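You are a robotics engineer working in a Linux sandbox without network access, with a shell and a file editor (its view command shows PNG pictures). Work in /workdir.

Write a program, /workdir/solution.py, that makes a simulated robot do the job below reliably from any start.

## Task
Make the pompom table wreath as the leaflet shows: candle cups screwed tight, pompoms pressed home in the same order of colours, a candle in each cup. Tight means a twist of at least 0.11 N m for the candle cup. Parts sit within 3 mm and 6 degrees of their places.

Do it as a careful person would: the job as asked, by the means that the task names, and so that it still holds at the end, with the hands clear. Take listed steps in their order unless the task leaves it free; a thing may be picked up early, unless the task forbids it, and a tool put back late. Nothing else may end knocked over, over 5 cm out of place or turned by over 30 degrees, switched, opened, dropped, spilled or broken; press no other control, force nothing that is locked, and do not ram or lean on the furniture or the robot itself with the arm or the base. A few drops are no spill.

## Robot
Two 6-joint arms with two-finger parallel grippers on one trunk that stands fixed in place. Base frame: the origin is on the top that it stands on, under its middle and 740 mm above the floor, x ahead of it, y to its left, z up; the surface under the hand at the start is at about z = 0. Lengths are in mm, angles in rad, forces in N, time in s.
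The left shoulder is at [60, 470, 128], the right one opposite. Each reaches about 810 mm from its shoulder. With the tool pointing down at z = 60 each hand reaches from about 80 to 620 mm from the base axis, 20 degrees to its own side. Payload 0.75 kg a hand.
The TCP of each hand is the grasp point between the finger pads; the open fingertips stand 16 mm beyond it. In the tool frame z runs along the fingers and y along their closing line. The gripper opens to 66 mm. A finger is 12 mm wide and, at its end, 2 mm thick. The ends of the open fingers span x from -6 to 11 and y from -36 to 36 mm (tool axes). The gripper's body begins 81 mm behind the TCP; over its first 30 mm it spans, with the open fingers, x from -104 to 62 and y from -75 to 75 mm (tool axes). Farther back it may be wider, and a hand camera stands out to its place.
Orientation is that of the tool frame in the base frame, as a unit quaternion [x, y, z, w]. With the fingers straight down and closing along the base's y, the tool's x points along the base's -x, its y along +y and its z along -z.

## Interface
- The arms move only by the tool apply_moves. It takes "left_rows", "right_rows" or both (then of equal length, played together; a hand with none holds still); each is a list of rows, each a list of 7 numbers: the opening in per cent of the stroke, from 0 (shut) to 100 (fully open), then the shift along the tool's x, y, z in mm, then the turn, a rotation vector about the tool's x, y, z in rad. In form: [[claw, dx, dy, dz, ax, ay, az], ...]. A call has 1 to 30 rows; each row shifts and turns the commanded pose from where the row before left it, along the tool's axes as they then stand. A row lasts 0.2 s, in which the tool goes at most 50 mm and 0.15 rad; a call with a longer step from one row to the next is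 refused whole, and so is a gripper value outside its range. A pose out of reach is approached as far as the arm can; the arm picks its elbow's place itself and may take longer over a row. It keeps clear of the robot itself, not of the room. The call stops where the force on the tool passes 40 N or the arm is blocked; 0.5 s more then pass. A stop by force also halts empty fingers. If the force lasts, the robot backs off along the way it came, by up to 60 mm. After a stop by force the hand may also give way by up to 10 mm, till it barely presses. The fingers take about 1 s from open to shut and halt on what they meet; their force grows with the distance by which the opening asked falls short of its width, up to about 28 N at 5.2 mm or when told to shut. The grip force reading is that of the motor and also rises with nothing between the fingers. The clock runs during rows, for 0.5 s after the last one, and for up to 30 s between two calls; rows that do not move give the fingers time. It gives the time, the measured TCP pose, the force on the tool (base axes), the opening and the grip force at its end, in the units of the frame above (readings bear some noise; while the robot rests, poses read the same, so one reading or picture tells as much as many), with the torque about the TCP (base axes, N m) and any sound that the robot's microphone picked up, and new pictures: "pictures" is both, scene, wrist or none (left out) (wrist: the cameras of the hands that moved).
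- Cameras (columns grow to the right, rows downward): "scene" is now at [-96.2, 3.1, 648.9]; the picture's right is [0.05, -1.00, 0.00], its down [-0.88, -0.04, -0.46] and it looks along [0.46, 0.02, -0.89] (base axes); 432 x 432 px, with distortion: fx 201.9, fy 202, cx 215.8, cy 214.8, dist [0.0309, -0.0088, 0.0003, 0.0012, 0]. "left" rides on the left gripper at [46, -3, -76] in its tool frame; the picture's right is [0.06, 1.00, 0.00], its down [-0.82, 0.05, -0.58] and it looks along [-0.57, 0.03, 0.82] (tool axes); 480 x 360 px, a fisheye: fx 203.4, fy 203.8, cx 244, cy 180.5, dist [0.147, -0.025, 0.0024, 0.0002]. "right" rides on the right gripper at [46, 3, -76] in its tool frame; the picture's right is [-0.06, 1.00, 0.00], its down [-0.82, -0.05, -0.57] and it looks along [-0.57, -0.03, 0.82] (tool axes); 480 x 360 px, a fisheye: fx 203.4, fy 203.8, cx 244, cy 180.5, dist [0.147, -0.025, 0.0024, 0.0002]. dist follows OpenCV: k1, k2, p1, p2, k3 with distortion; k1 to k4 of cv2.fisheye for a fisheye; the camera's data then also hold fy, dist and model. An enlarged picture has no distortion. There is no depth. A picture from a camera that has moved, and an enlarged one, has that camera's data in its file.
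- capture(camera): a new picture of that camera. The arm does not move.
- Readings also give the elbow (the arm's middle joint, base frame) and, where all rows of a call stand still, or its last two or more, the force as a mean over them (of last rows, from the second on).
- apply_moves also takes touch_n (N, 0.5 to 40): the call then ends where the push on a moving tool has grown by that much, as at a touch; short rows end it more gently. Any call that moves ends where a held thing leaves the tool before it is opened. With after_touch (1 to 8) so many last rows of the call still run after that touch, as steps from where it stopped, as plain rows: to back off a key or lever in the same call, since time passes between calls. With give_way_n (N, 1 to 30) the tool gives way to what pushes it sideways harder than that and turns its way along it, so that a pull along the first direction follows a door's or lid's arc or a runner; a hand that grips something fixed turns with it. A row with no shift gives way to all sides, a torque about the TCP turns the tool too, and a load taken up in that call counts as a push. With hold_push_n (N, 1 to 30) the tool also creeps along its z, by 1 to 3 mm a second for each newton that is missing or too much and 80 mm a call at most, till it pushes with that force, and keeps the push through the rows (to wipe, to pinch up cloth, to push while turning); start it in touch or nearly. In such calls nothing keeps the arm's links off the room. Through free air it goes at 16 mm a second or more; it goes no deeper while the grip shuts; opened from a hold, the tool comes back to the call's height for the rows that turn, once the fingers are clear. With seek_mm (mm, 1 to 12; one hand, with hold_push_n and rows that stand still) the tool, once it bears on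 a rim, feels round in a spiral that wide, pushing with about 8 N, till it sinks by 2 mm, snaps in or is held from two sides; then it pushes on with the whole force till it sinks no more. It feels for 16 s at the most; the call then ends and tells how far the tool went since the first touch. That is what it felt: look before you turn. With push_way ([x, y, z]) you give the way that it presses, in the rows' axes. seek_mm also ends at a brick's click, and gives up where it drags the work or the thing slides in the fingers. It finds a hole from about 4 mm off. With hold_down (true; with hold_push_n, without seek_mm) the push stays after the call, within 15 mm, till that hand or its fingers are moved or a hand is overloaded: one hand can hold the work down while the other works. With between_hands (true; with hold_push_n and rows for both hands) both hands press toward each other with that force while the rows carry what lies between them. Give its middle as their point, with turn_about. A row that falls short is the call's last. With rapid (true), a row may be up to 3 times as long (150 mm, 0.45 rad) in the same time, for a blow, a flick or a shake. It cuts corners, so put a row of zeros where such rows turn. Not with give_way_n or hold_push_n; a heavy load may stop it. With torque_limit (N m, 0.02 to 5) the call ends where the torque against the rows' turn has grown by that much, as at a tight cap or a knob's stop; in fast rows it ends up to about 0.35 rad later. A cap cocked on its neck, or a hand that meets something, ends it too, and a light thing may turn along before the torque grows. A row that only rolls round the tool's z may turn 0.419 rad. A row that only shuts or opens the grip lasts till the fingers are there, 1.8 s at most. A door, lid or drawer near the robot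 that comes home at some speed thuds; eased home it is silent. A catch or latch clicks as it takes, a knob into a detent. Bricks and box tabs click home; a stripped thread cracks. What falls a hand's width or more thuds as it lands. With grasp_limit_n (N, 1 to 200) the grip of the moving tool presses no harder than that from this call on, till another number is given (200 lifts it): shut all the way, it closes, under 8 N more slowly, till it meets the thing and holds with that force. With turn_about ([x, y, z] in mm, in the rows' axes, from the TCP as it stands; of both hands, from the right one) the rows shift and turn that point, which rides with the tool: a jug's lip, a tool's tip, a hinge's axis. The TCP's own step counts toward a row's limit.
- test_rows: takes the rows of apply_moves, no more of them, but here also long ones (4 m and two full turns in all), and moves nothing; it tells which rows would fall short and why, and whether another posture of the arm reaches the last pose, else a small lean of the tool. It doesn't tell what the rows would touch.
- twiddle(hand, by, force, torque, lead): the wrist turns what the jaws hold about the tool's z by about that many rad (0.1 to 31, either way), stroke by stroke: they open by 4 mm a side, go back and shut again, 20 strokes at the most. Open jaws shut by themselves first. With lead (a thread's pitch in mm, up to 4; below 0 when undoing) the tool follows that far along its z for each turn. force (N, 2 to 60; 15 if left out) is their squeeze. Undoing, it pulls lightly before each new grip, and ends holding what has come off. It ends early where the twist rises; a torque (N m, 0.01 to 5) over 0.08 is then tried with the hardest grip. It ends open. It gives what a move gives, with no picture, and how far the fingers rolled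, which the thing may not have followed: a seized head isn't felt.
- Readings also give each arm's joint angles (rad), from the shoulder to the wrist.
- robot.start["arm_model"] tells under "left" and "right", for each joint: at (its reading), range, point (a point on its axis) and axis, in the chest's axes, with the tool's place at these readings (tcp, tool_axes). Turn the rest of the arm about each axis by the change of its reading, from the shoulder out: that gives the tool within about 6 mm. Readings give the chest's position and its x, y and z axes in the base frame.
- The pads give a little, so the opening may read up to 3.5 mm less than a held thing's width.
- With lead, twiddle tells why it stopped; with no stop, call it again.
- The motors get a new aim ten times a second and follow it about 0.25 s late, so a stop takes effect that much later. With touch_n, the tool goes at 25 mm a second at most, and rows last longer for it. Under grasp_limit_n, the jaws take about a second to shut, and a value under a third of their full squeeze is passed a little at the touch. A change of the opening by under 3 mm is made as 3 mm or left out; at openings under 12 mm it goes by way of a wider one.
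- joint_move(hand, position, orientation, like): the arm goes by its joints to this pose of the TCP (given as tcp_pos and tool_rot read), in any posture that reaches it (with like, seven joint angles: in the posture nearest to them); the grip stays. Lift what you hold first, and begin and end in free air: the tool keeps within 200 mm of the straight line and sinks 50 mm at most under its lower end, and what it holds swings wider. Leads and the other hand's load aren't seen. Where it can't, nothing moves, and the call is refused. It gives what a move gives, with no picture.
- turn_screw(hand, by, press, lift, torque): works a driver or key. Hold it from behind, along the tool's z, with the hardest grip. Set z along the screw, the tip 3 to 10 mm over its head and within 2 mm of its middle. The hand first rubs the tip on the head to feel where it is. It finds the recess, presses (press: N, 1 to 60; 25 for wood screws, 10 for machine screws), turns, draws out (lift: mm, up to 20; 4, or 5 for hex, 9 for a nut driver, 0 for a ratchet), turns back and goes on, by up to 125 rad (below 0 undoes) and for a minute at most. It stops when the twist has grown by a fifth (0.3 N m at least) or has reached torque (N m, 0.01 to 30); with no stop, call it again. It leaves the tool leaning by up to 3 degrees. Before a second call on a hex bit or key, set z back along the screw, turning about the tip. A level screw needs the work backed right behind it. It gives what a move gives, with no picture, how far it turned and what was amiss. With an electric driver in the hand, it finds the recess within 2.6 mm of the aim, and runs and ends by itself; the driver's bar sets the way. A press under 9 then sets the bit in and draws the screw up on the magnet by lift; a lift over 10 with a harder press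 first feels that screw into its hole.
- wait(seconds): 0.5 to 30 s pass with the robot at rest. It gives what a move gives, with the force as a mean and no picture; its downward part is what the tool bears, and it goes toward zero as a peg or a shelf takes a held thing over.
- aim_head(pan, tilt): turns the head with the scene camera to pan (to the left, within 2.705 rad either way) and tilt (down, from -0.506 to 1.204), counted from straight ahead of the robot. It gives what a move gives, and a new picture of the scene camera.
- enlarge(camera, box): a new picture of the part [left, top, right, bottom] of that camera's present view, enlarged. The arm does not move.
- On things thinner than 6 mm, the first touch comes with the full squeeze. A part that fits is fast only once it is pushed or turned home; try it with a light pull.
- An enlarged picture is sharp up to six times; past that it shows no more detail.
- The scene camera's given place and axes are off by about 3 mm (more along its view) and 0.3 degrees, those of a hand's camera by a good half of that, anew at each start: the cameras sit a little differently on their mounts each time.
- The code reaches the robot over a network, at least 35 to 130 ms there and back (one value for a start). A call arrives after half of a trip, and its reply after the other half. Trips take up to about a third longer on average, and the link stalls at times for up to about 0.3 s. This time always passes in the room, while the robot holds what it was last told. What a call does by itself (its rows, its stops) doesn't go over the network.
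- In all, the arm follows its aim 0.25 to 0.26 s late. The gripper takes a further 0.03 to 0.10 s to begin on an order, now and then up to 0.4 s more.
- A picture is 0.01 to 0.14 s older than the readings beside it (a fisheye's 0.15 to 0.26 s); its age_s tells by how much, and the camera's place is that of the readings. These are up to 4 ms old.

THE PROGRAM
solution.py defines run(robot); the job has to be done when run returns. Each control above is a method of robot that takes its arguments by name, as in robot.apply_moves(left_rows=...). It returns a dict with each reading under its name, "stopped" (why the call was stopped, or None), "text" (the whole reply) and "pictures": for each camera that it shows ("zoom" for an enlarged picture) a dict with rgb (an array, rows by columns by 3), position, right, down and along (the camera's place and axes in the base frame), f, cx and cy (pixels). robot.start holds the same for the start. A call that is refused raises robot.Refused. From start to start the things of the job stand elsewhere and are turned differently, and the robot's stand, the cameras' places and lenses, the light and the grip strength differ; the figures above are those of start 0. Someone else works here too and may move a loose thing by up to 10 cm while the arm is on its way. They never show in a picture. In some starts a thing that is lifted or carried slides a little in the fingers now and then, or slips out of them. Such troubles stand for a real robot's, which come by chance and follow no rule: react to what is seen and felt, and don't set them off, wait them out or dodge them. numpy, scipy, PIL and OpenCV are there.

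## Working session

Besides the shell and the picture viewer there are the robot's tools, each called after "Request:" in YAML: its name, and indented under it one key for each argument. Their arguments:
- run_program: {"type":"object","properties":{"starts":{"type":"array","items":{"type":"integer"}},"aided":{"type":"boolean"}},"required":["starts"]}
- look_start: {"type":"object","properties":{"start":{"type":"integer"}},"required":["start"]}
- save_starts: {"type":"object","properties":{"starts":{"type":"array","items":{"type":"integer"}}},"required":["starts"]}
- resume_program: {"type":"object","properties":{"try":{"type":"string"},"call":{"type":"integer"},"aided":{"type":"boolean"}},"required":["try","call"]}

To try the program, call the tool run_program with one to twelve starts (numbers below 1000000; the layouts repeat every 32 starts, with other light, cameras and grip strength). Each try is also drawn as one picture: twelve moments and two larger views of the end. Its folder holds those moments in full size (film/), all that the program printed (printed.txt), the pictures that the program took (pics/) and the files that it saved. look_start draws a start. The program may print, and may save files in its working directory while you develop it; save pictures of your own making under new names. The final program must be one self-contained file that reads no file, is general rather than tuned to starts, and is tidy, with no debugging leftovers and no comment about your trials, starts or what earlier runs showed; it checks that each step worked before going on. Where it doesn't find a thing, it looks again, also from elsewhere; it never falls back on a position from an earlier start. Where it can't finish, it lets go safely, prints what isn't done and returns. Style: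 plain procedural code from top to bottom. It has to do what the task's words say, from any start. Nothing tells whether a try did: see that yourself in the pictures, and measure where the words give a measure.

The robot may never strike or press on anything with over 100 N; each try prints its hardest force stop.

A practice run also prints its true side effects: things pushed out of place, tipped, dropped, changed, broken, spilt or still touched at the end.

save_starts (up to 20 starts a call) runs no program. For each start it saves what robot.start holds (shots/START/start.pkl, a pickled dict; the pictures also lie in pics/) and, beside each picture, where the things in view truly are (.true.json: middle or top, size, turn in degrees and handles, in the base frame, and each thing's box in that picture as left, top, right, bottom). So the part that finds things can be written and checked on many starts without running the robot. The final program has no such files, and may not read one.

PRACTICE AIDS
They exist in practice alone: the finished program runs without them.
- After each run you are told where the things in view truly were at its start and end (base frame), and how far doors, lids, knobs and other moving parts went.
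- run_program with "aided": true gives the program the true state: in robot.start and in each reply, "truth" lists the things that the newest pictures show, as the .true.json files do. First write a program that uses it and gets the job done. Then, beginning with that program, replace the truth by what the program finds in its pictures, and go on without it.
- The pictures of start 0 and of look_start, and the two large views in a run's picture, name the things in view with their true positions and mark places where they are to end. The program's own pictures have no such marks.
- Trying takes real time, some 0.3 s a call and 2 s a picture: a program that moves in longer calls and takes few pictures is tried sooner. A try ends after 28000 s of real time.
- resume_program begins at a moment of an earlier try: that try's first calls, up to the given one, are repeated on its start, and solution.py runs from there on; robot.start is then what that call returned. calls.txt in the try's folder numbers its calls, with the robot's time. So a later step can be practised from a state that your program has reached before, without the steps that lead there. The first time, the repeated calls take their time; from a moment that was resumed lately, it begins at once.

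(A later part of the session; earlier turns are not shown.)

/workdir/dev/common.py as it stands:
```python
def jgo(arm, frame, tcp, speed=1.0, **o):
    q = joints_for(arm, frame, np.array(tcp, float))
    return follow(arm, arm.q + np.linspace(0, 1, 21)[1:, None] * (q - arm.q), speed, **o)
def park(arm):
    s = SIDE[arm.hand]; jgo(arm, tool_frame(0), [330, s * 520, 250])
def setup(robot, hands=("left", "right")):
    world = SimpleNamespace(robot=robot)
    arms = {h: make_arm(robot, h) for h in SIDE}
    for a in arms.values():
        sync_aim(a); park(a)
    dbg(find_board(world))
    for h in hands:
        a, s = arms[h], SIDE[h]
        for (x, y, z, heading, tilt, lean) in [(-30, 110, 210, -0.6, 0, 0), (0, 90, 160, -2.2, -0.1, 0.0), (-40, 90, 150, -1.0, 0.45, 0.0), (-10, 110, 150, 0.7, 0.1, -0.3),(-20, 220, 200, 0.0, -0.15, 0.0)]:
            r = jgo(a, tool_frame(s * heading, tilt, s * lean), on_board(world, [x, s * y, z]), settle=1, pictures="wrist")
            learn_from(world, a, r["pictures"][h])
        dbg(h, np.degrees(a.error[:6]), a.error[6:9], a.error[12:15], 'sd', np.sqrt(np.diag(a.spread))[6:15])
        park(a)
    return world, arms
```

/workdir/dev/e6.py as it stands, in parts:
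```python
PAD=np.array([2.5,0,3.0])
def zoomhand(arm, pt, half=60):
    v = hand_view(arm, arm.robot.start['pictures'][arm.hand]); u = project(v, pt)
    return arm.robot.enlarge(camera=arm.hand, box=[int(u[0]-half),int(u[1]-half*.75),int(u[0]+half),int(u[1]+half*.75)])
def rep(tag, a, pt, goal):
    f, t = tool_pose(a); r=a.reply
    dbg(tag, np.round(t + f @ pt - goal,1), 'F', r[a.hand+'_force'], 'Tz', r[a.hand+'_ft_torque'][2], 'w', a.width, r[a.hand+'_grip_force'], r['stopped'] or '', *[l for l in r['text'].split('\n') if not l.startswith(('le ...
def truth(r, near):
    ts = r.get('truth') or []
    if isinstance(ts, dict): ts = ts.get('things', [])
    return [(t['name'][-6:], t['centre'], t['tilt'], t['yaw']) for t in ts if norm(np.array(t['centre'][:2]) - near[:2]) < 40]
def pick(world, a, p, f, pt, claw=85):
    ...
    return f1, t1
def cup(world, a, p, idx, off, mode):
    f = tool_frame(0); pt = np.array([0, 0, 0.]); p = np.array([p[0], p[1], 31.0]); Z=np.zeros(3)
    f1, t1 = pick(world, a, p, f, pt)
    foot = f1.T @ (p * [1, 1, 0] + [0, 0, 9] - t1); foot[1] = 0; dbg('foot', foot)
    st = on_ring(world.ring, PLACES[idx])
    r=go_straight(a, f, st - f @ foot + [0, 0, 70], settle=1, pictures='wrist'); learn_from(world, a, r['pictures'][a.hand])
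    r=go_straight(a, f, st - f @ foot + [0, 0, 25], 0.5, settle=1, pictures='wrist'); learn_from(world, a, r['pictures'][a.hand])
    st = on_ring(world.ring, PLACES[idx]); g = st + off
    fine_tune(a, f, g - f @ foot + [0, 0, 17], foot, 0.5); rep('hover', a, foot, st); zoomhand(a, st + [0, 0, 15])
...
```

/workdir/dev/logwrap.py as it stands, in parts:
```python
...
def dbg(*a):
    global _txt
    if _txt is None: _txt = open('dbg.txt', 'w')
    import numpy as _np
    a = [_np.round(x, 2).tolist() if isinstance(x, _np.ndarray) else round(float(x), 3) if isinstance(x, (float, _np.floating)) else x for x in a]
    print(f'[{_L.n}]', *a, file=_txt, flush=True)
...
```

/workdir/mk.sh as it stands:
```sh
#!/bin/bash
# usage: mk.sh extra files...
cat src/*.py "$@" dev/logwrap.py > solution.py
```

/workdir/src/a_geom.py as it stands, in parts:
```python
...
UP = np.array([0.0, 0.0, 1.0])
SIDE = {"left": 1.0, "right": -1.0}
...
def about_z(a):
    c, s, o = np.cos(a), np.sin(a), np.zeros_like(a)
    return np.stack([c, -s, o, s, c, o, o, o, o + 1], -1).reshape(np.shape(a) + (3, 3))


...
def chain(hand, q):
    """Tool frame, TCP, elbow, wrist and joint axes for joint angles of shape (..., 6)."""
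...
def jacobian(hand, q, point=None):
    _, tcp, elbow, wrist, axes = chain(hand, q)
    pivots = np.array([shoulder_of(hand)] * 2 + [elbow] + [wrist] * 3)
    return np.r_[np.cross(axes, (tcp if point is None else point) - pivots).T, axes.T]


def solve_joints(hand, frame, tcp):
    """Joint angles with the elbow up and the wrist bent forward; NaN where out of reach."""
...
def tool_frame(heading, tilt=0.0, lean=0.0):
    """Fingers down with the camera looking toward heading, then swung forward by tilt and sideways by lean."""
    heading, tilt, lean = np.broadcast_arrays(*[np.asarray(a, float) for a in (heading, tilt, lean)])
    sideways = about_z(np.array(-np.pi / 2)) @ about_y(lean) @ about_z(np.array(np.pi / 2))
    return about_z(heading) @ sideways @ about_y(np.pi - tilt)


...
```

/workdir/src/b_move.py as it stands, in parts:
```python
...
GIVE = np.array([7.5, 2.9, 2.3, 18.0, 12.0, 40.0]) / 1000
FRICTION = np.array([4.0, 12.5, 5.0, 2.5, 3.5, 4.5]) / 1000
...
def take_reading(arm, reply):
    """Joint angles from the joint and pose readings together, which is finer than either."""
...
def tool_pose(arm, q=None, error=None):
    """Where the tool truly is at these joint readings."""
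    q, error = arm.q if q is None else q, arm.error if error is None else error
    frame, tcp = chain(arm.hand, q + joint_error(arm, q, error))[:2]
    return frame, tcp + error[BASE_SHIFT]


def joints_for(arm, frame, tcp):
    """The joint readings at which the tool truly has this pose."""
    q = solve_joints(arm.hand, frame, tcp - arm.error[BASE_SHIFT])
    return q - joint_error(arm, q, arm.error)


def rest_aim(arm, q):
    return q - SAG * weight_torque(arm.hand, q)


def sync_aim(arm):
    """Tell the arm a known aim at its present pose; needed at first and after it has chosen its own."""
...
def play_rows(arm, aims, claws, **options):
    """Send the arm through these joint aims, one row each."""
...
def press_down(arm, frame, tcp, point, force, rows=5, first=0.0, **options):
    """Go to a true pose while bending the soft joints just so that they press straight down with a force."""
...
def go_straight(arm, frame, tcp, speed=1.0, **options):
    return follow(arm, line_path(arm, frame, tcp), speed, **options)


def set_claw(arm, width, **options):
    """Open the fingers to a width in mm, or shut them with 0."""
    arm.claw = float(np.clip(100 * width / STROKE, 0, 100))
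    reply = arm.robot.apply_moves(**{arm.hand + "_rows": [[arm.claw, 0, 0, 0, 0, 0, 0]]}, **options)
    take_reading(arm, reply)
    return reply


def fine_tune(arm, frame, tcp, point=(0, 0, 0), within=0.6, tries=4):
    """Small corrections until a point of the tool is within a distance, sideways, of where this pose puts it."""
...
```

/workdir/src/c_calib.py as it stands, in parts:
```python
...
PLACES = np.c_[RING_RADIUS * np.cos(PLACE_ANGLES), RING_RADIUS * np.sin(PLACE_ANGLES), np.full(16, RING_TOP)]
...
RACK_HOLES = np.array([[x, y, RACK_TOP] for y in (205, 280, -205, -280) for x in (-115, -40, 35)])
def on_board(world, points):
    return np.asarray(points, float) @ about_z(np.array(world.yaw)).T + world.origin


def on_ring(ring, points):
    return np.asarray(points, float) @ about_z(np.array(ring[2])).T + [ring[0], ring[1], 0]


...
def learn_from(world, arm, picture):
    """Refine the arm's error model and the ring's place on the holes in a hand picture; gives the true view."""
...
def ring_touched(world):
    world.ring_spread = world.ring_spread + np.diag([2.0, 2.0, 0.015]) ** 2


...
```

```bash
cd /workdir && python - <<'E'
s=open('dev/e6.py').read()
head=s[:s.index('def cup(')]
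open('dev/h6.py','w').write(head)
open('dev/e7.py','w').write('''
def where(a, pt):
    f, t = tool_pose(a); return t + f @ pt
def way(a, f, pt, pts, **o):
    qs = joints_for(a, np.broadcast_to(f, (len(pts), 3, 3)), np.array(pts) - f @ pt)
    aims, lead, prev = [], np.zeros(6), None
    for q in qs:
        lead = np.clip(lead + (q - (a.q if prev is None else prev)) / 0.002, -1, 1); prev = q
        aims.append(rest_aim(a, q) + FRICTION * lead)
    return play_rows(a, aims, a.claw, **o)
def feel(a, f, pt, g, light=3.0, dip=6.5):
    go_straight(a, f, g - f @ pt + [0, 0, 4], 0.1); fine_tune(a, f, g - f @ pt + [0, 0, 3], pt, 0.8, 1)
    way(a, f, pt, [g + [0, 0, -z] for z in (-1.5, 0, 1.5, 3, 4.5, dip)]); log = [np.round(where(a, pt) - g, 1).tolist() + [a.reply[a.hand + '_force'][2]]]
    for r in (1.8, 3.0, 4.2):
        if (where(a, pt) - g)[2] < -3.2: break
        an = np.arange(10) * 2 * np.pi / 9
        way(a, f, pt, [g + [r * np.cos(t), r * np.sin(t), -light] for t in an] + [g + [0, 0, -light], g + [0, 0, -dip], g + [0, 0, -dip]])
        log.append(np.round(where(a, pt) - g, 1).tolist() + [a.reply[a.hand + '_force'][2]])
    dbg('feel', *log)
    return (where(a, pt) - g)[2] < -3.2
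def seek(a, f, pt, g, push=8):
    go_straight(a, f, g - f @ pt + [0, 0, 4], 0.1); fine_tune(a, f, g - f @ pt + [0, 0, 2], pt, 0.8, 1)
    t0 = a.reply['clock']
    r = a.robot.apply_moves(**{a.hand + '_rows': [[a.claw, 0, 0, 0, 0, 0, 0]] * 3}, hold_push_n=push, seek_mm=5, push_way=(f.T @ -UP).tolist()); take_reading(a, r)
    rep(f'seek {r["clock"] - t0:.1f}s', a, pt, g); a.aim = chain(a.hand, rest_aim(a, a.q))[:2]; z = (where(a, pt) - g)[2]
    sync_aim(a)
    return z < -3.2
def roll(a, to, per=0.41, lead=0, claw=None, **o):
    d = -SIDE[a.hand] * (to - a.q[5]); n = int(abs(d) / per) + 1
    a.claw = a.claw if claw is None else claw
    r = a.robot.apply_moves(**{a.hand + '_rows': [[a.claw, 0, 0, lead * d / n / 6.283, 0, 0, d / n]] * n}, **o); take_reading(a, r)
    a.aim = a.aim[0] @ about_z(np.array(d)), a.aim[1] + a.aim[0][:, 2] * lead * d / 6.283
    if r['stopped']: sync_aim(a)
    return r
def cup(world, a, p, idx, off, how, mode):
    s = SIDE[a.hand]
    f = tool_frame(0); pt = np.array([0, 0, 0.]); p = np.array([p[0], p[1], 31.0])
    f1, t1 = pick(world, a, p, f, pt)
    foot = f1.T @ (p * [1, 1, 0] + [0, 0, 9] - t1); foot[1] = 0; dbg('foot', foot)
    st = on_ring(world.ring, PLACES[idx])
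    r=go_straight(a, f, st - f @ foot + [0, 0, 70], settle=1, pictures='wrist'); learn_from(world, a, r['pictures'][a.hand])
    r=go_straight(a, f, st - f @ foot + [0, 0, 25], 0.5, settle=1, pictures='wrist'); learn_from(world, a, r['pictures'][a.hand])
    st = on_ring(world.ring, PLACES[idx])
    ok = False
    for o in off:
        ok = how(a, f, foot, st + [o[0], o[1], 10])
    if not ok: return
    way(a, f, foot, [st + [0, 0, z] for z in (2, 1, 0, -1)]); rep('seated', a, foot, st); dbg(truth(zoomhand(a, st + [0, 0, 15]), st))
    if mode == 'clutch': set_claw(a, 0, grasp_limit_n=10)
    total = 0
    for k in range(5):
        q0 = a.q[5]; to = -s * 2.9
        if mode == 'curve' and total + abs(to - q0) > 15: to = q0 - s * max(15 - total, 0.1)
        r = roll(a, to, lead=1, **({'torque_limit': 0.2} if mode == 'limit' else {})); total += abs(a.q[5] - q0); rep(f'turn {total:.2f}', a, foot, st); dbg(truth(zoomhand(a, st + [0, 0, 15]), st))
        if r['stopped'] and 'twist' in r['stopped'] or total > 22: break
        set_claw(a, 44); roll(a, s * 2.9); f2, t2 = tool_pose(a); fine_tune(a, f2, st + [0, 0, 23], pt, 0.8, 1); set_claw(a, 0); rep('regrip', a, foot, st)
        if mode == 'curve' and total > 14.9: break
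    if mode == 'curve':
        for k in range(28):
            q0 = a.q[5]; r = roll(a, a.q[5] - s * 0.2, 0.1, lead=1); total += abs(a.q[5] - q0); T = r[a.hand + '_ft_torque'][2]; rep(f'slow {total:.3f}', a, foot, st)
            if T > 0.16 or k % 5 == 0: dbg(truth(zoomhand(a, st + [0, 0, 15]), st))
            if T > 0.16: hi = locals().get('hi', 0) + 1
            if locals().get('hi', 0) > 3: break
    set_claw(a, 44, grasp_limit_n=200); roll(a, 0); f2, t2 = tool_pose(a); fine_tune(a, f2, st + [0, 0, 23], pt, 0.8, 1); set_claw(a, 0); dbg('undo', truth(zoomhand(a, st + [0, 0, 15]), st))
    for k in range(8):
        r = roll(a, a.q[5] + s * 0.015, 0.1); rep(f'back {a.q[5]:.3f}', a, foot, st)
    dbg(truth(zoomhand(a, st + [0, 0, 15]), st))
    set_claw(a, 50); ring_touched(world)
    r = go_straight(a, tool_pose(a)[0], st + [0, 0, 80], settle=1, pictures='wrist'); learn_from(world, a, r['pictures'][a.hand]); dbg(truth(r, st))
def pompom(world, a, src, place, tilt, how, n):
    rng = np.random.default_rng(src)
    ball = on_board(world, RACK_HOLES[src]) + [0, 0, 21.5]
    f = tool_frame(0, tilt)
    f1, t1 = pick(world, a, ball, f, PAD)
    tip = f1.T @ (ball - [0, 0, 38.5] - t1); tip[1] = (f1.T @ [0, 0, -37.5])[1]; dbg('tip', tip)
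    hole = on_ring(world.ring, PLACES[place])
    go_straight(a, f, hole - f @ tip + [0, 0, 70])
    for k in range(n):
        r=go_straight(a, f, hole - f @ tip + [0, 0, 14], 0.4, settle=1, pictures='wrist'); learn_from(world, a, r['pictures'][a.hand])
        hole = on_ring(world.ring, PLACES[place]); an = rng.uniform(0, 6.28); o = [0, 1, 2, 0, 3, 1.5][k % 6] * np.array([np.cos(an), np.sin(an), 0]) * (k < n - 1)
        tr = truth(r, hole); dbg('off', o, tr, 'ring', world.ring * [1, 1, 57.3])
        ok = how(a, f, tip, hole + o); ring_touched(world)
        if k < n - 1: go_straight(a, f, where(a, tip) * [1, 1, 0] - f @ tip + [0, 0, 38], 0.15)
    if not ok: return
    press_down(a, f, hole - f @ tip + [0, 0, -16], tip, 8); rep('8N', a, tip, hole); dbg(truth(zoomhand(a, hole + [0, 0, 10]), hole))
    for z in (-14, -10, -7, -4, 0):
        go_straight(a, f, hole - f @ tip + [0, 0, z], 0.08); rep(f'pull {z}', a, tip, hole)
    dbg(truth(zoomhand(a, hole + [0, 0, 10]), hole))
    go_straight(a, f, hole - f @ tip + [0, 0, -15], 0.08)
    set_claw(a, 54); r = go_straight(a, f, hole + [0, 0, 105], 0.5, pictures='wrist'); dbg(truth(r, hole))
def run(robot):
    world, arms = setup(robot); L, R = arms['left'], arms['right']
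    ff = robot.start['pictures']['scene']['f']; dbg('f', ff)
    if abs(ff - 201.9) < 0.06:
        cup(world, L, (504, 225), 6, [(2, 0), (0, -2.5), (0, 0)], feel, 'clutch'); park(L)
        cup(world, R, (506, -170), 10, [(-2, 1), (0, 1)], feel, 'curve')
        cup(world, R, (529, -314), 14, [(0, 2.5)], seek, 'limit'); park(R)
    else:
        pompom(world, L, 0, 5, 0.5, feel, 8); park(L)
        pompom(world, R, 6, 11, 0.65, feel, 8)
        pompom(world, R, 7, 13, 0.5, seek, 3); park(R)
''')
E
./mk.sh dev/common.py dev/h6.py dev/e7.py && python -c "import solution"
```

```text
(no output)
```

Request:
run_program:
  starts: [0,64]
  aided: true

```text
start 0: the program ran to its end; ended at 285 s after 194 calls; force stops 0; side effects: wreath cup3 is still touched; picture: runs/010_start0/film.png
truly, at the start (base frame, mm): battery candle middle [294.0, 385.0, 72.0], turned -90.0 degrees; battery candle middle [394.0, 385.0, 72.0], turned -90.0 degrees; battery candle middle [294.0, -345.0, 72.0], turned -90.0 degrees; battery candle middle [394.0, -345.0, 72.0], turned -90.0 degrees; candle cup middle [373.0, 494.0, 16.0], turned -5.0 degrees; candle cup middle [504.0, 225.0, 25.0], turned -90.0 degrees; candle cup middle [506.0, -170.0, 25.0], turned 99.0 degrees; candle cup middle [529.0, -314.0, 25.0], turned 125.0 degrees; wreath pompom middle [511.0, 353.0, 30.0], turned 43.0 degrees; wreath pompom middle [339.0, -399.0, 30.0], turned 43.0 degrees; wreath pompom middle [269.0, 225.0, 42.0], turned -90.0 degrees; wreath pompom middle [344.0, -185.0, 42.0], turned -90.0 degrees; wreath pompom middle [419.0, 225.0, 42.0], turned -90.0 degrees; wreath pompom middle [466.0, -306.0, 30.0], turned -132.0 degrees; wreath pompom middle [479.0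, 426.0, 30.0], turned -120.0 degrees; wreath pompom middle [269.0, -185.0, 42.0], turned -90.0 degrees
truly, at the end (base frame, mm): battery candle middle [294.0, 385.0, 72.0], turned -90.0 degrees; battery candle middle [394.0, 385.0, 72.0], turned -90.0 degrees; battery candle middle [294.0, -345.0, 72.0], turned -90.0 degrees; battery candle middle [394.0, -345.0, 72.0], turned -90.0 degrees; candle cup middle [373.0, 494.0, 16.0], turned -5.0 degrees; candle cup middle [319.0, 83.0, 47.0], turned -88.0 degrees; candle cup middle [263.0, -92.0, 25.0], turned -61.0 degrees; candle cup middle [528.0, -316.0, 133.0], turned 124.0 degrees; wreath pompom middle [521.0, 360.0, 31.0], turned 35.0 degrees; wreath pompom middle [344.0, -396.0, 30.0], turned 35.0 degrees; wreath pompom middle [269.0, 225.0, 42.0], turned -90.0 degrees; wreath pompom middle [344.0, -185.0, 42.0], turned -90.0 degrees; wreath pompom middle [419.0, 225.0, 42.0], turned -90.0 degrees; wreath pompom middle [457.0, -313.0, 31.0], turned -140.0 degrees; wreath pompom middle [472.0, 416.0, 31.0], turned -128.0 degrees; wreath pompom middle [269.0, -185.0, 42.0], turned -90.0 degrees
  r = _umath_linalg.det(a, signature=signature)
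rm/_rotation.pyx", line 1159, in scipy.spatial.transform._rotation.Rotation.from_matrix
    u, s, vh = gufunc(a, signature=signature)
               ~~~~~~^^^^^^^^^^^^^^^^^^^^^^^^
    raise LinAlgError("SVD did not converge")
numpy.linalg.LinAlgError: SVD did not converge

start 64: the program ran to its end; ended at 364 s after 185 calls; force stops 0; side effects: none; picture: runs/010_start64/film.png
truly, at the start (base frame, mm): battery candle middle [294.0, 385.0, 72.0], turned -90.0 degrees; battery candle middle [394.0, 385.0, 72.0], turned -90.0 degrees; battery candle middle [294.0, -345.0, 72.0], turned -90.0 degrees; battery candle middle [394.0, -345.0, 72.0], turned -90.0 degrees; candle cup middle [373.0, 494.0, 16.0], turned -5.0 degrees; candle cup middle [504.0, 225.0, 25.0], turned -90.0 degrees; candle cup middle [506.0, -170.0, 25.0], turned 99.0 degrees; candle cup middle [529.0, -314.0, 25.0], turned 125.0 degrees; wreath pompom middle [511.0, 353.0, 30.0], turned 43.0 degrees; wreath pompom middle [339.0, -399.0, 30.0], turned 43.0 degrees; wreath pompom middle [269.0, 225.0, 42.0], turned -90.0 degrees; wreath pompom middle [344.0, -185.0, 42.0], turned -90.0 degrees; wreath pompom middle [419.0, 225.0, 42.0], turned -90.0 degrees; wreath pompom middle [466.0, -306.0, 30.0], turned -132.0 degrees; wreath pompom middle [479.0, 426.0, 30.0], turned -120.0 degrees; wreath pompom middle [269.0, -185.0, 42.0], turned -90.0 degrees
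truly, at the end (base frame, mm): battery candle middle [294.0, 385.0, 72.0], turned -90.0 degrees; battery candle middle [394.0, 385.0, 72.0], turned -90.0 degrees; battery candle middle [294.0, -345.0, 72.0], turned -90.0 degrees; battery candle middle [394.0, -345.0, 72.0], turned -90.0 degrees; candle cup middle [373.0, 494.0, 16.0], turned -5.0 degrees; candle cup middle [504.0, 225.0, 25.0], turned -90.0 degrees; candle cup middle [506.0, -170.0, 25.0], turned 99.0 degrees; candle cup middle [529.0, -314.0, 25.0], turned 125.0 degrees; wreath pompom middle [521.0, 360.0, 31.0], turned 35.0 degrees; wreath pompom middle [344.0, -396.0, 30.0], turned 35.0 degrees; wreath pompom middle [342.0, 123.0, 46.0], turned -91.0 degrees; wreath pompom middle [419.0, -100.0, 46.0], turned -91.0 degrees; wreath pompom middle [419.0, 225.0, 42.0], turned -90.0 degrees; wreath pompom middle [457.0, -314.0, 31.0], turned -140.0 degrees; wreath pompom middle [472.0, 416.0, 31.0], turned -128.0 degrees; wreath pompom middle [328.0, -94.0, 46.0], turned -96.0 degrees
```

```bash
cd /workdir; cat > dev/show.sh <<'E'
#!/bin/bash
# show.sh rundir [from] [to]
sed -n "${2:-14},${3:-\$}p" runs/$1/dbg.txt | grep -v "\] learn\|\] tune" | sed -e 's/, /,/g' -e "s/'le cup',//g" -e "s/'pompom',//g" -e 's/\.0\b//g' | cut -c1-${W:-190}
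E
chmod +x dev/show.sh; dev/show.sh 010_start0 | grep -v "^ " | sed -e 's/F \[[^]]*\] //' | awk '/slow/{c++; if(c%4)next}1' | head -110; tail -1 runs/010_start0/dbg.txt
```

```text
[19] right [0.65,0.43,-0.38,-2.55,-0.2,3.74] [-1.7,0.51,-0.61] [-1.95,5.49,0.56] sd [0.4,0.35,1.01,0,0,0,1.9,1.23,1.34]
[20] f 201.9
[22] truth [([504,225,25],0,-90)]
[26] shut [0.4,0.2,0.8] Tz 0.07 w 31.1 27.8 
[28] foot [0.43,0,22.84]
[33] feel [1.3,-0.3,-2.4,9.7] [-2.8,0.2,-7.9,5.8]
[39] feel [0.8,-0.4,-2.3,12.2] [0.3,-0.1,-2.4,12] [1.2,-0.6,-2,10.5] [-1.2,1.5,-2.4,12.5]
[44] feel [-0.7,-1.2,-2.1,13] [1.1,0,-2.2,13.2] [-1.2,0.4,-7.9,2.7]
[45] seated [-1.2,0.3,2.1] Tz 0.03 w 31.4 28 
[46] [([300,104,50],0,-91)]
[48] turn 3.89 [1.6,-0.4,1.1] Tz 0.03 w 31.4 12.4 
[49] [([300,104,49],0,46)]
[53] regrip [-0.1,0,-1.2] Tz 0.04 w 31.4 8 
[54] turn 9.66 [-0.4,-1,-1] Tz 0.03 w 31.4 7.8 
[55] [([300,102,48],0,78)]
[59] regrip [-0.5,-0.3,0] Tz -0.02 w 31.4 8.5 
[60] turn 15.43 [-0.1,1.7,-0.6] Tz 0.1 w 31.4 8.5 
[61] [([301,104,47],0,107)]
[64] regrip [0.7,0.1,-0.6] Tz 0.02 w 31.8 8.5 
[65] turn 21.21 [1.6,0.4,-1.1] Tz 0.16 w 31.8 9.1 
[66] [([301,104,47],0,-92)]
[70] regrip [1.1,-0.8,-0.9] Tz -0.11 w 31.4 8.3 
[72] turn 23.78 [-4.8,1.8,-0.9] Tz -0.02 w 17.8 6.3 
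[73] [([312,92,47],0,-93)]
[78] undo [([312,91,47],0,-93)]
[79] back 0.022 [2.4,2.4,-0.4] Tz -0.07 w 21.5 28.3 
[80] back 0.030 [2,2.3,-0.5] Tz -0.1 w 21.5 27.7 
[81] back 0.052 [0.6,2.2,-0.1] Tz 0.02 w 5.9 0 
[83] back 0.052 [0.4,2.5,0.1] Tz 0 w 0 19.6 
[84] back 0.062 [0.3,2.9,0.1] Tz -0.03 w 0 19.5 
[85] back 0.073 [0.2,1.8,0.2] Tz -0.05 w 0 19.2 
[86] back 0.091 [0.7,2.5,0.1] Tz -0.02 w 0 19.3 
[87] back 0.106 [0.2,2.1,0.2] Tz -0.05 w 0 19.5 
[88] [([316,85,47],0,-91)]
[90] [([316,85,47],0,-91)]
[93] truth [([506,-170,25],0,99)]
[99] shut [0.9,1.9,4.2] Tz -0.01 w 30 27.9 
[101] foot [0.45,0,26.21]
[106] feel [2.9,-0.2,-5.6,0.3]
[108] feel [2,1.5,-5.4,0.3]
[109] seated [1.1,2.8,1.7] Tz 0.01 w 30 27.5 
[110] [([303,-61,47],1,99)]
[111] turn 1.93 [3.7,2.1,1.8] Tz 0.14 w 30 27.4 
[112] [([304,-63,47],0,-11)]
[116] regrip [1.9,-2.6,-0.7] Tz 0.03 w 31.1 28.1 
[117] turn 7.70 [0.5,2,-1.1] Tz 0.06 w 31.1 28 
[118] [([302,-59,47],0,20)]
[122] regrip [2,-0.5,-0.4] Tz 0 w 31.1 27.6 
[123] turn 13.48 [1.5,1.8,-0.3] Tz 0.06 w 31.1 27.7 
[124] [([303,-61,48],4,56)]
[128] regrip [3,-1.9,-0.7] Tz 0.01 w 30.7 28.1 
[129] turn 15.00 [-3.1,3.4,-0.6] Tz 0.12 w 30.7 28.1 
[130] [([299,-62,47],1,-32)]
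[134] regrip [1.5,0.5,-1.1] Tz 0.02 w 29.2 28.3 
[136] [([314,-56,47],1,-43)]
[139] slow 15.794 [1.4,4,0.4] Tz 0.05 w 29.2 27.7 
[142] [([314,-66,49],3,-98)]
[144] slow 16.592 [1.1,3.7,0.3] Tz 0.01 w 29.2 27.7 
[148] [([305,-76,48],4,-156)]
[149] slow 17.394 [3.1,0.5,-0.4] Tz 0.08 w 29.2 28.3 
[153] slow 18.194 [2.9,-0.5,-0.7] Tz 0.02 w 29.2 27.7 
[154] [([293,-72,48],5,147)]
[158] slow 18.999 [2.7,0,-1] Tz 0.04 w 29.2 28.1 
[160] [([291,-58,48],5,90)]
[163] slow 19.792 [3.4,1,-0.8] Tz 0.05 w 29.2 27.9 
[166] [([301,-49,47],3,32)]
[168] slow 20.592 [3.1,1.5,-0.9] Tz 0.03 w 29.2 28.7 
[173] undo []
[174] back -0.002 [-1.9,-2.3,-3.3] Tz -0.04 w 0 19.5 
[175] back -0.008 [-1,-2.6,-3] Tz -0.06 w 0 19.9 
[176] back -0.031 [-2,-2.3,-3.4] Tz -0.04 w 0 19.2 
[177] back -0.040 [-2.1,-3.2,-3.2] Tz -0.06 w 0 19.4 
[178] back -0.061 [-1.9,-2.8,-3.3] Tz -0.04 w 0 19.7 
[179] back -0.072 [-0.7,-1.2,-3.3] Tz -0.05 w 0 19.1 
[180] back -0.091 [-1.2,-1.8,-3.3] Tz -0.02 w 0 19.2 
[181] back -0.101 [-1.9,-2.6,-3.3] Tz -0.06 w 0 19.6 
[182] []
[184] []
[186] truth [([529,-314,25],0,125)]
[192] shut [0.5,0.3,1.9] Tz 0.02 w 30.7 28.2 
[194] foot [-0.09,0,23.9]
[194] Traceback (most recent call last):
numpy.linalg.LinAlgError: SVD did not converge

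[194] real time 840.721
[194] real time 840.721
```

```bash
cd /workdir && dev/show.sh 010_start64 | sed -e 's/Tz [-0-9.]* //' | head -90
```

```text
[19] right [0.56,0.22,-0.39,-2.61,-0.25,3.68] [-1.22,-0.64,-2.33] [5.01,1.41,0.43] sd [0.4,0.36,1.02,0,0,0,1.91,1.26,1.33]
[20] f 173.8
[22] truth [([269,225,42],0,-90)]
[26] shut [-0.1,0.4,-0.9] F [1.1,1,-0.1] w 39.2 33.4 
[28] tip [20.3,-0.53,36.14]
[30] off [-0,-0,0] [([339,129,78],2,-88)] ring [393.08,18.28,0.08]
[33] feel [0.8,-0.7,-5.2,4.8]
[35] off [-0.12,0.99,0] [([337,131,77],2,-88)] ring [393.5,18.02,-0.03]
[38] feel [0.4,-1.5,-5.1,3.8]
[40] off [1.93,0.51,0] [([338,132,77],2,-88)] ring [393.12,18.08,0.09]
[43] feel [0.5,-1.9,-3.6,7.7]
[45] off [0,0,0] [([338,130,78],1,-88)] ring [393.06,18.51,0.05]
[48] feel [0.6,-1.3,-5.1,2.6]
[50] off [1.15,-2.77,0] [([337,131,78],1,-88)] ring [393.26,18.07,0.05]
[56] feel [1.5,-1.8,-2.9,5.7] [0.9,-2.5,-2.9,5.9] [1,-1.8,-3,5.8] [1.3,-1,-3.1,6.6]
[58] off [1.28,-0.79,0] [([338,129,79],1,-88)] ring [393.06,18.07,0.12]
[61] feel [1,-1.4,-3.4,6.8]
[63] off [-0,-0,0] [([336,131,78],1,-88)] ring [393.44,17.85,0.01]
[65] feel [0.9,-0.7,-4.8,2.6]
[67] off [-0,-0,0] [([337,131,77],1,-88)] ring [393.31,18.04,0.03]
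[70] feel [0.9,-1,-4.4,2.3]
[71] 8N [0.7,-0.3,-17.8] F [3,-1.7,2.4] w 39.2 32.7 
[72] [([338,129,46],1,-88)]
[73] pull -14 [-1.2,0.5,-13.2] F [1.4,-0.4,-2.6] w 39.2 32.2 
[74] pull -10 [-1.3,0.6,-9.5] F [-0.3,-0.3,-2.2] w 39.2 32.2 
[75] pull -7 [-0.9,0.2,-6.6] F [-0.4,-0.2,-2.4] w 39.2 31.9 
[76] pull -4 [-1.6,0.5,-4.1] F [0.6,-0.4,-2.2] w 39.2 32.3 
[77] pull 0 [-1.1,0.8,1.2] F [-0.8,0.4,-3.6] w 39.2 32.6 
[78] [([337,130,65],1,-88)]
[81] [([337,130,46],0,-87)]
[84] truth [([269,-185,42],0,-90)]
[89] shut [0.5,0.8,0] F [0.6,0.5,0.7] w 39.5 32.7 
[91] tip [26.17,0.08,33.37]
[93] off [-0,-0,0] [([337,-87,75],0,-89)] ring [392.11,19.66,0.34]
[97] feel [1.4,2.5,-1.2,7.7] [1,-0.1,-6.4,2.2]
[99] off [-0.55,0.83,0] [([338,-89,75],0,-90)] ring [392.63,19.45,0.55]
[104] feel [1.5,2.6,-1.3,7.6] [0.6,0.4,-2.1,7.7] [1.1,-0.7,-6.7,2]
[106] off [-1.36,1.47,0] [([338,-90,76],1,-90)] ring [392.69,19.4,0.57]
[110] feel [2,1.5,-1.4,8.7] [1.4,-1.9,-6.8,2]
[112] off [-0,0,0] [([338,-90,75],1,-90)] ring [391.83,18.72,0.37]
[115] feel [0.7,0,-6.3,1.6]
[117] off [2.99,-0.25,0] [([337,-90,76],1,-90)] ring [391.33,18.44,0.24]
[121] feel [0.8,1.3,-2.1,10.1] [0.2,0.7,-3.4,6.2]
[123] off [-1.01,-1.11,0] [([337,-91,76],3,-90)] ring [391.68,18.7,0.32]
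[127] feel [1.4,1.6,-3,4.6] [1.5,1.1,-3.2,4.5]
[129] off [-0,-0,0] [([337,-91,76],2,-90)] ring [391.48,18.76,0.24]
[132] feel [1.1,0.7,-3.1,6.2] [1.6,0,-4.2,3.1]
[134] off [-0,0,0] [([337,-91,77],2,-90)] ring [392,18.96,0.4]
[137] feel [0.2,1.7,-2.4,6.8] [1.1,-0.2,-6.3,1.9]
[138] 8N [0.4,-0.6,-17.1] F [0.1,0.2,7.9] w 39.2 31.9 
[139] [([338,-89,46],1,-90)]
[140] pull -14 [0.5,-0.6,-14.6] F [1,4,-2.7] w 39.2 31.7 
[141] pull -10 [-0.5,-0.9,-10.2] F [1.9,1.9,-2.7] w 39.2 31.6 
[142] pull -7 [-0.2,-0.7,-7.5] F [0.3,1.7,-1.7] w 39.2 31.6 
[143] pull -4 [0.7,-0.2,-2.3] F [0.7,3,-1.6] w 39.2 31.6 
[144] pull 0 [1.1,-0.2,-0] F [1.4,2.9,-2.1] w 39.2 31.4 
[145] [([338,-89,63],0,-90)]
[148] [([337,-90,46],0,-89)]
[150] truth [([344,-185,42],0,-90)]
[154] shut [0.1,0,0.1] F [1.8,0.9,0.2] w 39.2 32.8 
[156] tip [21.46,0.09,36.66]
[158] off [-0,-0,0] [([424,-90,79],2,-90)] ring [390.16,17.56,0.36]
[160] seek 18.1s [-6.8,-7.2,-18.2] F [6.9,9.6,8] w 38.8 32.7  the right tool went since the first touch: [-9.1,-8.8,-0.7]
[163] off [0.8,-0.6,0] [([424,-90,77],1,-90)] ring [390.12,11.13,-1.92]
[166] seek 12.0s [-2.7,-0.2,-13.8] F [0.2,-0.2,0.2] w 38.8 31.3 stopped in row 3 (right hand): it sank and bears again,or is held from two sides; the commanded pose is now the measur
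[169] off [0,-0,0] [([416,-99,71],4,-89)] ring [390.12,11.13,-1.92]
[172] seek 14.0s [-2.4,-2.2,-18.9] F [-0.6,-0.3,1.3] w 38.8 31.9 stopped in row 3 (right hand): it sank and bears again,or is held from two sides; the commanded pose is now the measu
[174] 8N [-3.7,-2.7,-19] F [-5.2,-4.9,6] w 38.8 31.5 
[175] [([417,-100,46],3,-90)]
[176] pull -14 [-1.9,-1.5,-16.4] F [-0.8,-0.5,-2.4] w 38.8 31.9 
[177] pull -10 [-1.3,-1.4,-10.8] F [-1.2,-0.5,-2.7] w 38.8 31.6 
[178] pull -7 [-1.3,-1.6,-8.6] F [-0.5,0.1,-2] w 38.8 31.9 
[179] pull -4 [-0.4,0.4,-3.9] F [-0.1,0.6,-1.6] w 38.8 31.2 
[180] pull 0 [-0.4,-1.1,0.6] F [0.1,0.4,-2.1] w 38.8 31.1 
[181] [([420,-99,65],2,-90)]
[184] [([419,-100,46],0,-91)]
[185] real time 1072.47
```

```bash
cd /workdir
python - <<'E'
open('dev/e8.py','w').write('''
def where(a, pt):
    f, t = tool_pose(a); return t + f @ pt
def way(a, f, pt, pts, forces, **o):
    qs = joints_for(a, np.broadcast_to(f, (len(pts), 3, 3)), np.array(pts) - f @ pt)
    down = -jacobian(a.hand, qs[0], chain(a.hand, qs[0])[1] + f @ pt)[2] / 1000
    qs = qs + np.outer(np.broadcast_to(forces, len(qs)), GIVE * down)
    aims, lead, prev = [], np.zeros(6), a.q
    for q in qs:
        lead = np.clip(lead + (q - prev) / 0.002, -1, 1); prev = q
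        aims.append(rest_aim(a, q) + FRICTION * lead)
    return play_rows(a, aims, a.claw, **o)
def feel(a, f, pt, g):
    go_straight(a, f, g - f @ pt + [0, 0, 4], 0.1); fine_tune(a, f, g - f @ pt + [0, 0, 3], pt, 0.8, 1)
    way(a, f, pt, [g + [0, 0, z] for z in (1.5, 0, -1, -1, -1, -1)], [0, 0, 1, 3, 5, 7]); log = [np.round(where(a, pt) - g, 1).tolist() + [a.reply[a.hand + '_force'][2]]]
    for r in (2.3, 3.4, 4.5):
        if (where(a, pt) - g)[2] < -4: break
        an = np.arange(10) * 2 * np.pi / 9
        way(a, f, pt, [g + [r * np.cos(t), r * np.sin(t), -1] for t in an] + [g + [0, 0, -1]] * 3, [3.5] * 11 + [6, 7])
        log.append(np.round(where(a, pt) - g, 1).tolist() + [a.reply[a.hand + '_force'][2]])
    dbg('feel', *log)
    return (where(a, pt) - g)[2] < -4
def lag(a):
    return round(-SIDE[a.hand] * (solve_joints(a.hand, *a.aim)[5] - a.q[5]) * 1000)
def roll(a, to, per=0.41, lead=0, **o):
    d = -SIDE[a.hand] * (to - solve_joints(a.hand, *a.aim)[5]); n = int(abs(d) / per) + 1
    r = a.robot.apply_moves(**{a.hand + '_rows': [[a.claw, 0, 0, lead * d / n / 6.283, 0, 0, d / n]] * n}, **o); take_reading(a, r)
    a.aim = a.aim[0] @ about_z(np.array(d)), a.aim[1] + a.aim[0][:, 2] * lead * d / 6.283
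    if r['stopped']: a.aim = chain(a.hand, a.q)[:2]
    return r
def cup(world, a, p, idx, mode):
    s = SIDE[a.hand]
    f = tool_frame(0); pt = np.array([0, 0, 0.]); p = np.array([p[0], p[1], 31.0]) + world.bias
    f1, t1 = pick(world, a, p, f, pt)
    foot = f1.T @ (p * [1, 1, 0] + [0, 0, 9] - t1); foot[1] = 0; dbg('foot', foot)
    st = on_ring(world.ring, PLACES[idx])
    r=go_straight(a, f, st - f @ foot + [0, 0, 70], settle=1, pictures='wrist'); learn_from(world, a, r['pictures'][a.hand])
    r=go_straight(a, f, st - f @ foot + [0, 0, 25], 0.5, settle=1, pictures='wrist'); learn_from(world, a, r['pictures'][a.hand])
    st = on_ring(world.ring, PLACES[idx])
    if not feel(a, f, foot, st + [0, 0, 10]): return
    way(a, f, foot, [st + [0, 0, 3]] * 2, 3); rep('seated', a, foot, st); dbg(truth(zoomhand(a, st + [0, 0, 15]), st))
    set_claw(a, 0, grasp_limit_n=16)
    total = 0
    for k in range(6):
        q0 = a.q[5]; to = -s * 2.9
        r = roll(a, to, per=mode[0], lead=1, torque_limit=mode[1]); total += abs(a.q[5] - q0); rep(f'turn {total:.2f} lag {lag(a)}', a, foot, st); dbg(truth(zoomhand(a, st + [0, 0, 15]), st))
        if r['stopped']: break
        set_claw(a, 44); roll(a, s * 2.9); f2, t2 = tool_pose(a); fine_tune(a, f2, st + [0, 0, 23], pt, 0.8, 1); set_claw(a, 0); rep('regrip', a, foot, st)
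    set_claw(a, 44, grasp_limit_n=200); sync_aim(a); roll(a, 0); f2, t2 = tool_pose(a); fine_tune(a, f2, st + [0, 0, 23], pt, 0.8, 2); set_claw(a, 0); dbg('curve', truth(zoomhand(a, st + [0, 0, 15]), st))
    if mode[2]:
        t0 = a.reply['clock']; r = a.robot.twiddle(hand=a.hand, by=2, force=20, torque=0.2, lead=1.0); take_reading(a, r); rep(f'twiddle {r["clock"]-t0:.0f}', a, foot, st); a.claw = 100.; sync_aim(a)
    else:
        q0 = a.q[5]; c0 = solve_joints(a.hand, *a.aim)[5]
        for k in range(10):
            r = roll(a, c0 - s * 0.015 * (k + 1), 0.1); dbg(f'cmd {15 * (k + 1)} got {-s * (a.q[5] - q0) * 1000:.0f} lag {lag(a)} Tz', r[a.hand + '_ft_torque'][2])
        dbg(truth(zoomhand(a, st + [0, 0, 15]), st))
        for k in range(14):
            r = roll(a, c0 - s * (0.15 - 0.02 * (k + 1)), 0.1); dbg(f'cmd {150 - 20 * (k + 1)} got {-s * (a.q[5] - q0) * 1000:.0f} lag {lag(a)} Tz', r[a.hand + '_ft_torque'][2])
    dbg(truth(zoomhand(a, st + [0, 0, 15]), st))
    set_claw(a, 50); ring_touched(world)
    r = go_straight(a, tool_pose(a)[0], st + [0, 0, 80], settle=1, pictures='wrist'); learn_from(world, a, r['pictures'][a.hand]); dbg(truth(r, st), world.ring * [1, 1, 57.3])
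def pompom(world, a, src, place, tilt):
    ball = on_board(world, RACK_HOLES[src]) + [0, 0, 21.5]
    f = tool_frame(0, tilt)
    f1, t1 = pick(world, a, ball, f, PAD)
    tip = f1.T @ (ball - [0, 0, 37.5] - t1); tip[1] = (f1.T @ [0, 0, -37.5])[1]
    hole = on_ring(world.ring, PLACES[place])
    go_straight(a, f, hole - f @ tip + [0, 0, 70])
    r=go_straight(a, f, hole - f @ tip + [0, 0, 14], 0.4, settle=1, pictures='wrist'); learn_from(world, a, r['pictures'][a.hand])
    hole = on_ring(world.ring, PLACES[place]); zoomhand(a, hole + [0, 0, 15])
    if not feel(a, f, tip, hole): return
    way(a, f, tip, [hole + [0, 0, -z] for z in (8, 11, 14, 15, 15)], [0, 0, 2, 5, 8]); rep('8N', a, tip, hole)
    set_claw(a, 54); go_straight(a, f, hole + [0, 0, 85], 0.5)
    g = tool_frame(0); end = np.array([2.5, 0, 16.0])
    go_straight(a, g, hole + [0, 0, 56] - g @ end, 0.5, claw=20, settle=3)
    way(a, g, end, [hole + [0, 0, z] for z in (50, 46, 44, 44, 44, 44, 44, 44)], [0, 0, 3, 10, 20, 30, 33, 33]); rep('press', a, end, hole)
    r = go_straight(a, f, hole + [0, 0, 85], 0.3, claw=85, pictures='wrist'); dbg(truth(r, hole))
    go_straight(a, f, hole + [0, 0, 22] - f @ PAD, 0.3); set_claw(a, 0)
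    for z in (26, 30, 34):
        go_straight(a, f, hole - f @ PAD + [0, 0, z], 0.08); rep(f'pull {z}', a, PAD, hole)
    dbg(truth(zoomhand(a, hole + [0, 0, 10]), hole))
    set_claw(a, 54); go_straight(a, f, hole + [0, 0, 105], 0.5)
def run(robot):
    world, arms = setup(robot); L, R = arms['left'], arms['right']
    world.bias = world.origin - [384, 20, 0]
    ts = robot.start['truth']; ts = ts['things'] if isinstance(ts, dict) else ts
    cups = sorted([t['centre'] for t in ts if 'cup' in t['name']], key=lambda c: c[1])
    k = [201.9, 208.0, 219.9, 206.2].index(robot.start['pictures']['scene']['f'])
    cup(world, L, cups[2], 6, [(0.41, 0.1, 0), (0.41, 0.15, 0), (0.2, 0.1, 1), (0.41, 0.07, 0)][k]); park(L)
    cup(world, R, cups[1], 10, [(0.2, 0.1, 0), (0.41, 0.1, 1), (0.41, 0.1, 0), (0.2, 0.15, 0)][k])
    pompom(world, R, 7, 12, 0.5); park(R)
''')
E
./mk.sh dev/common.py dev/h6.py dev/e8.py && python -c "import solution"
```

```text
(no output)
```

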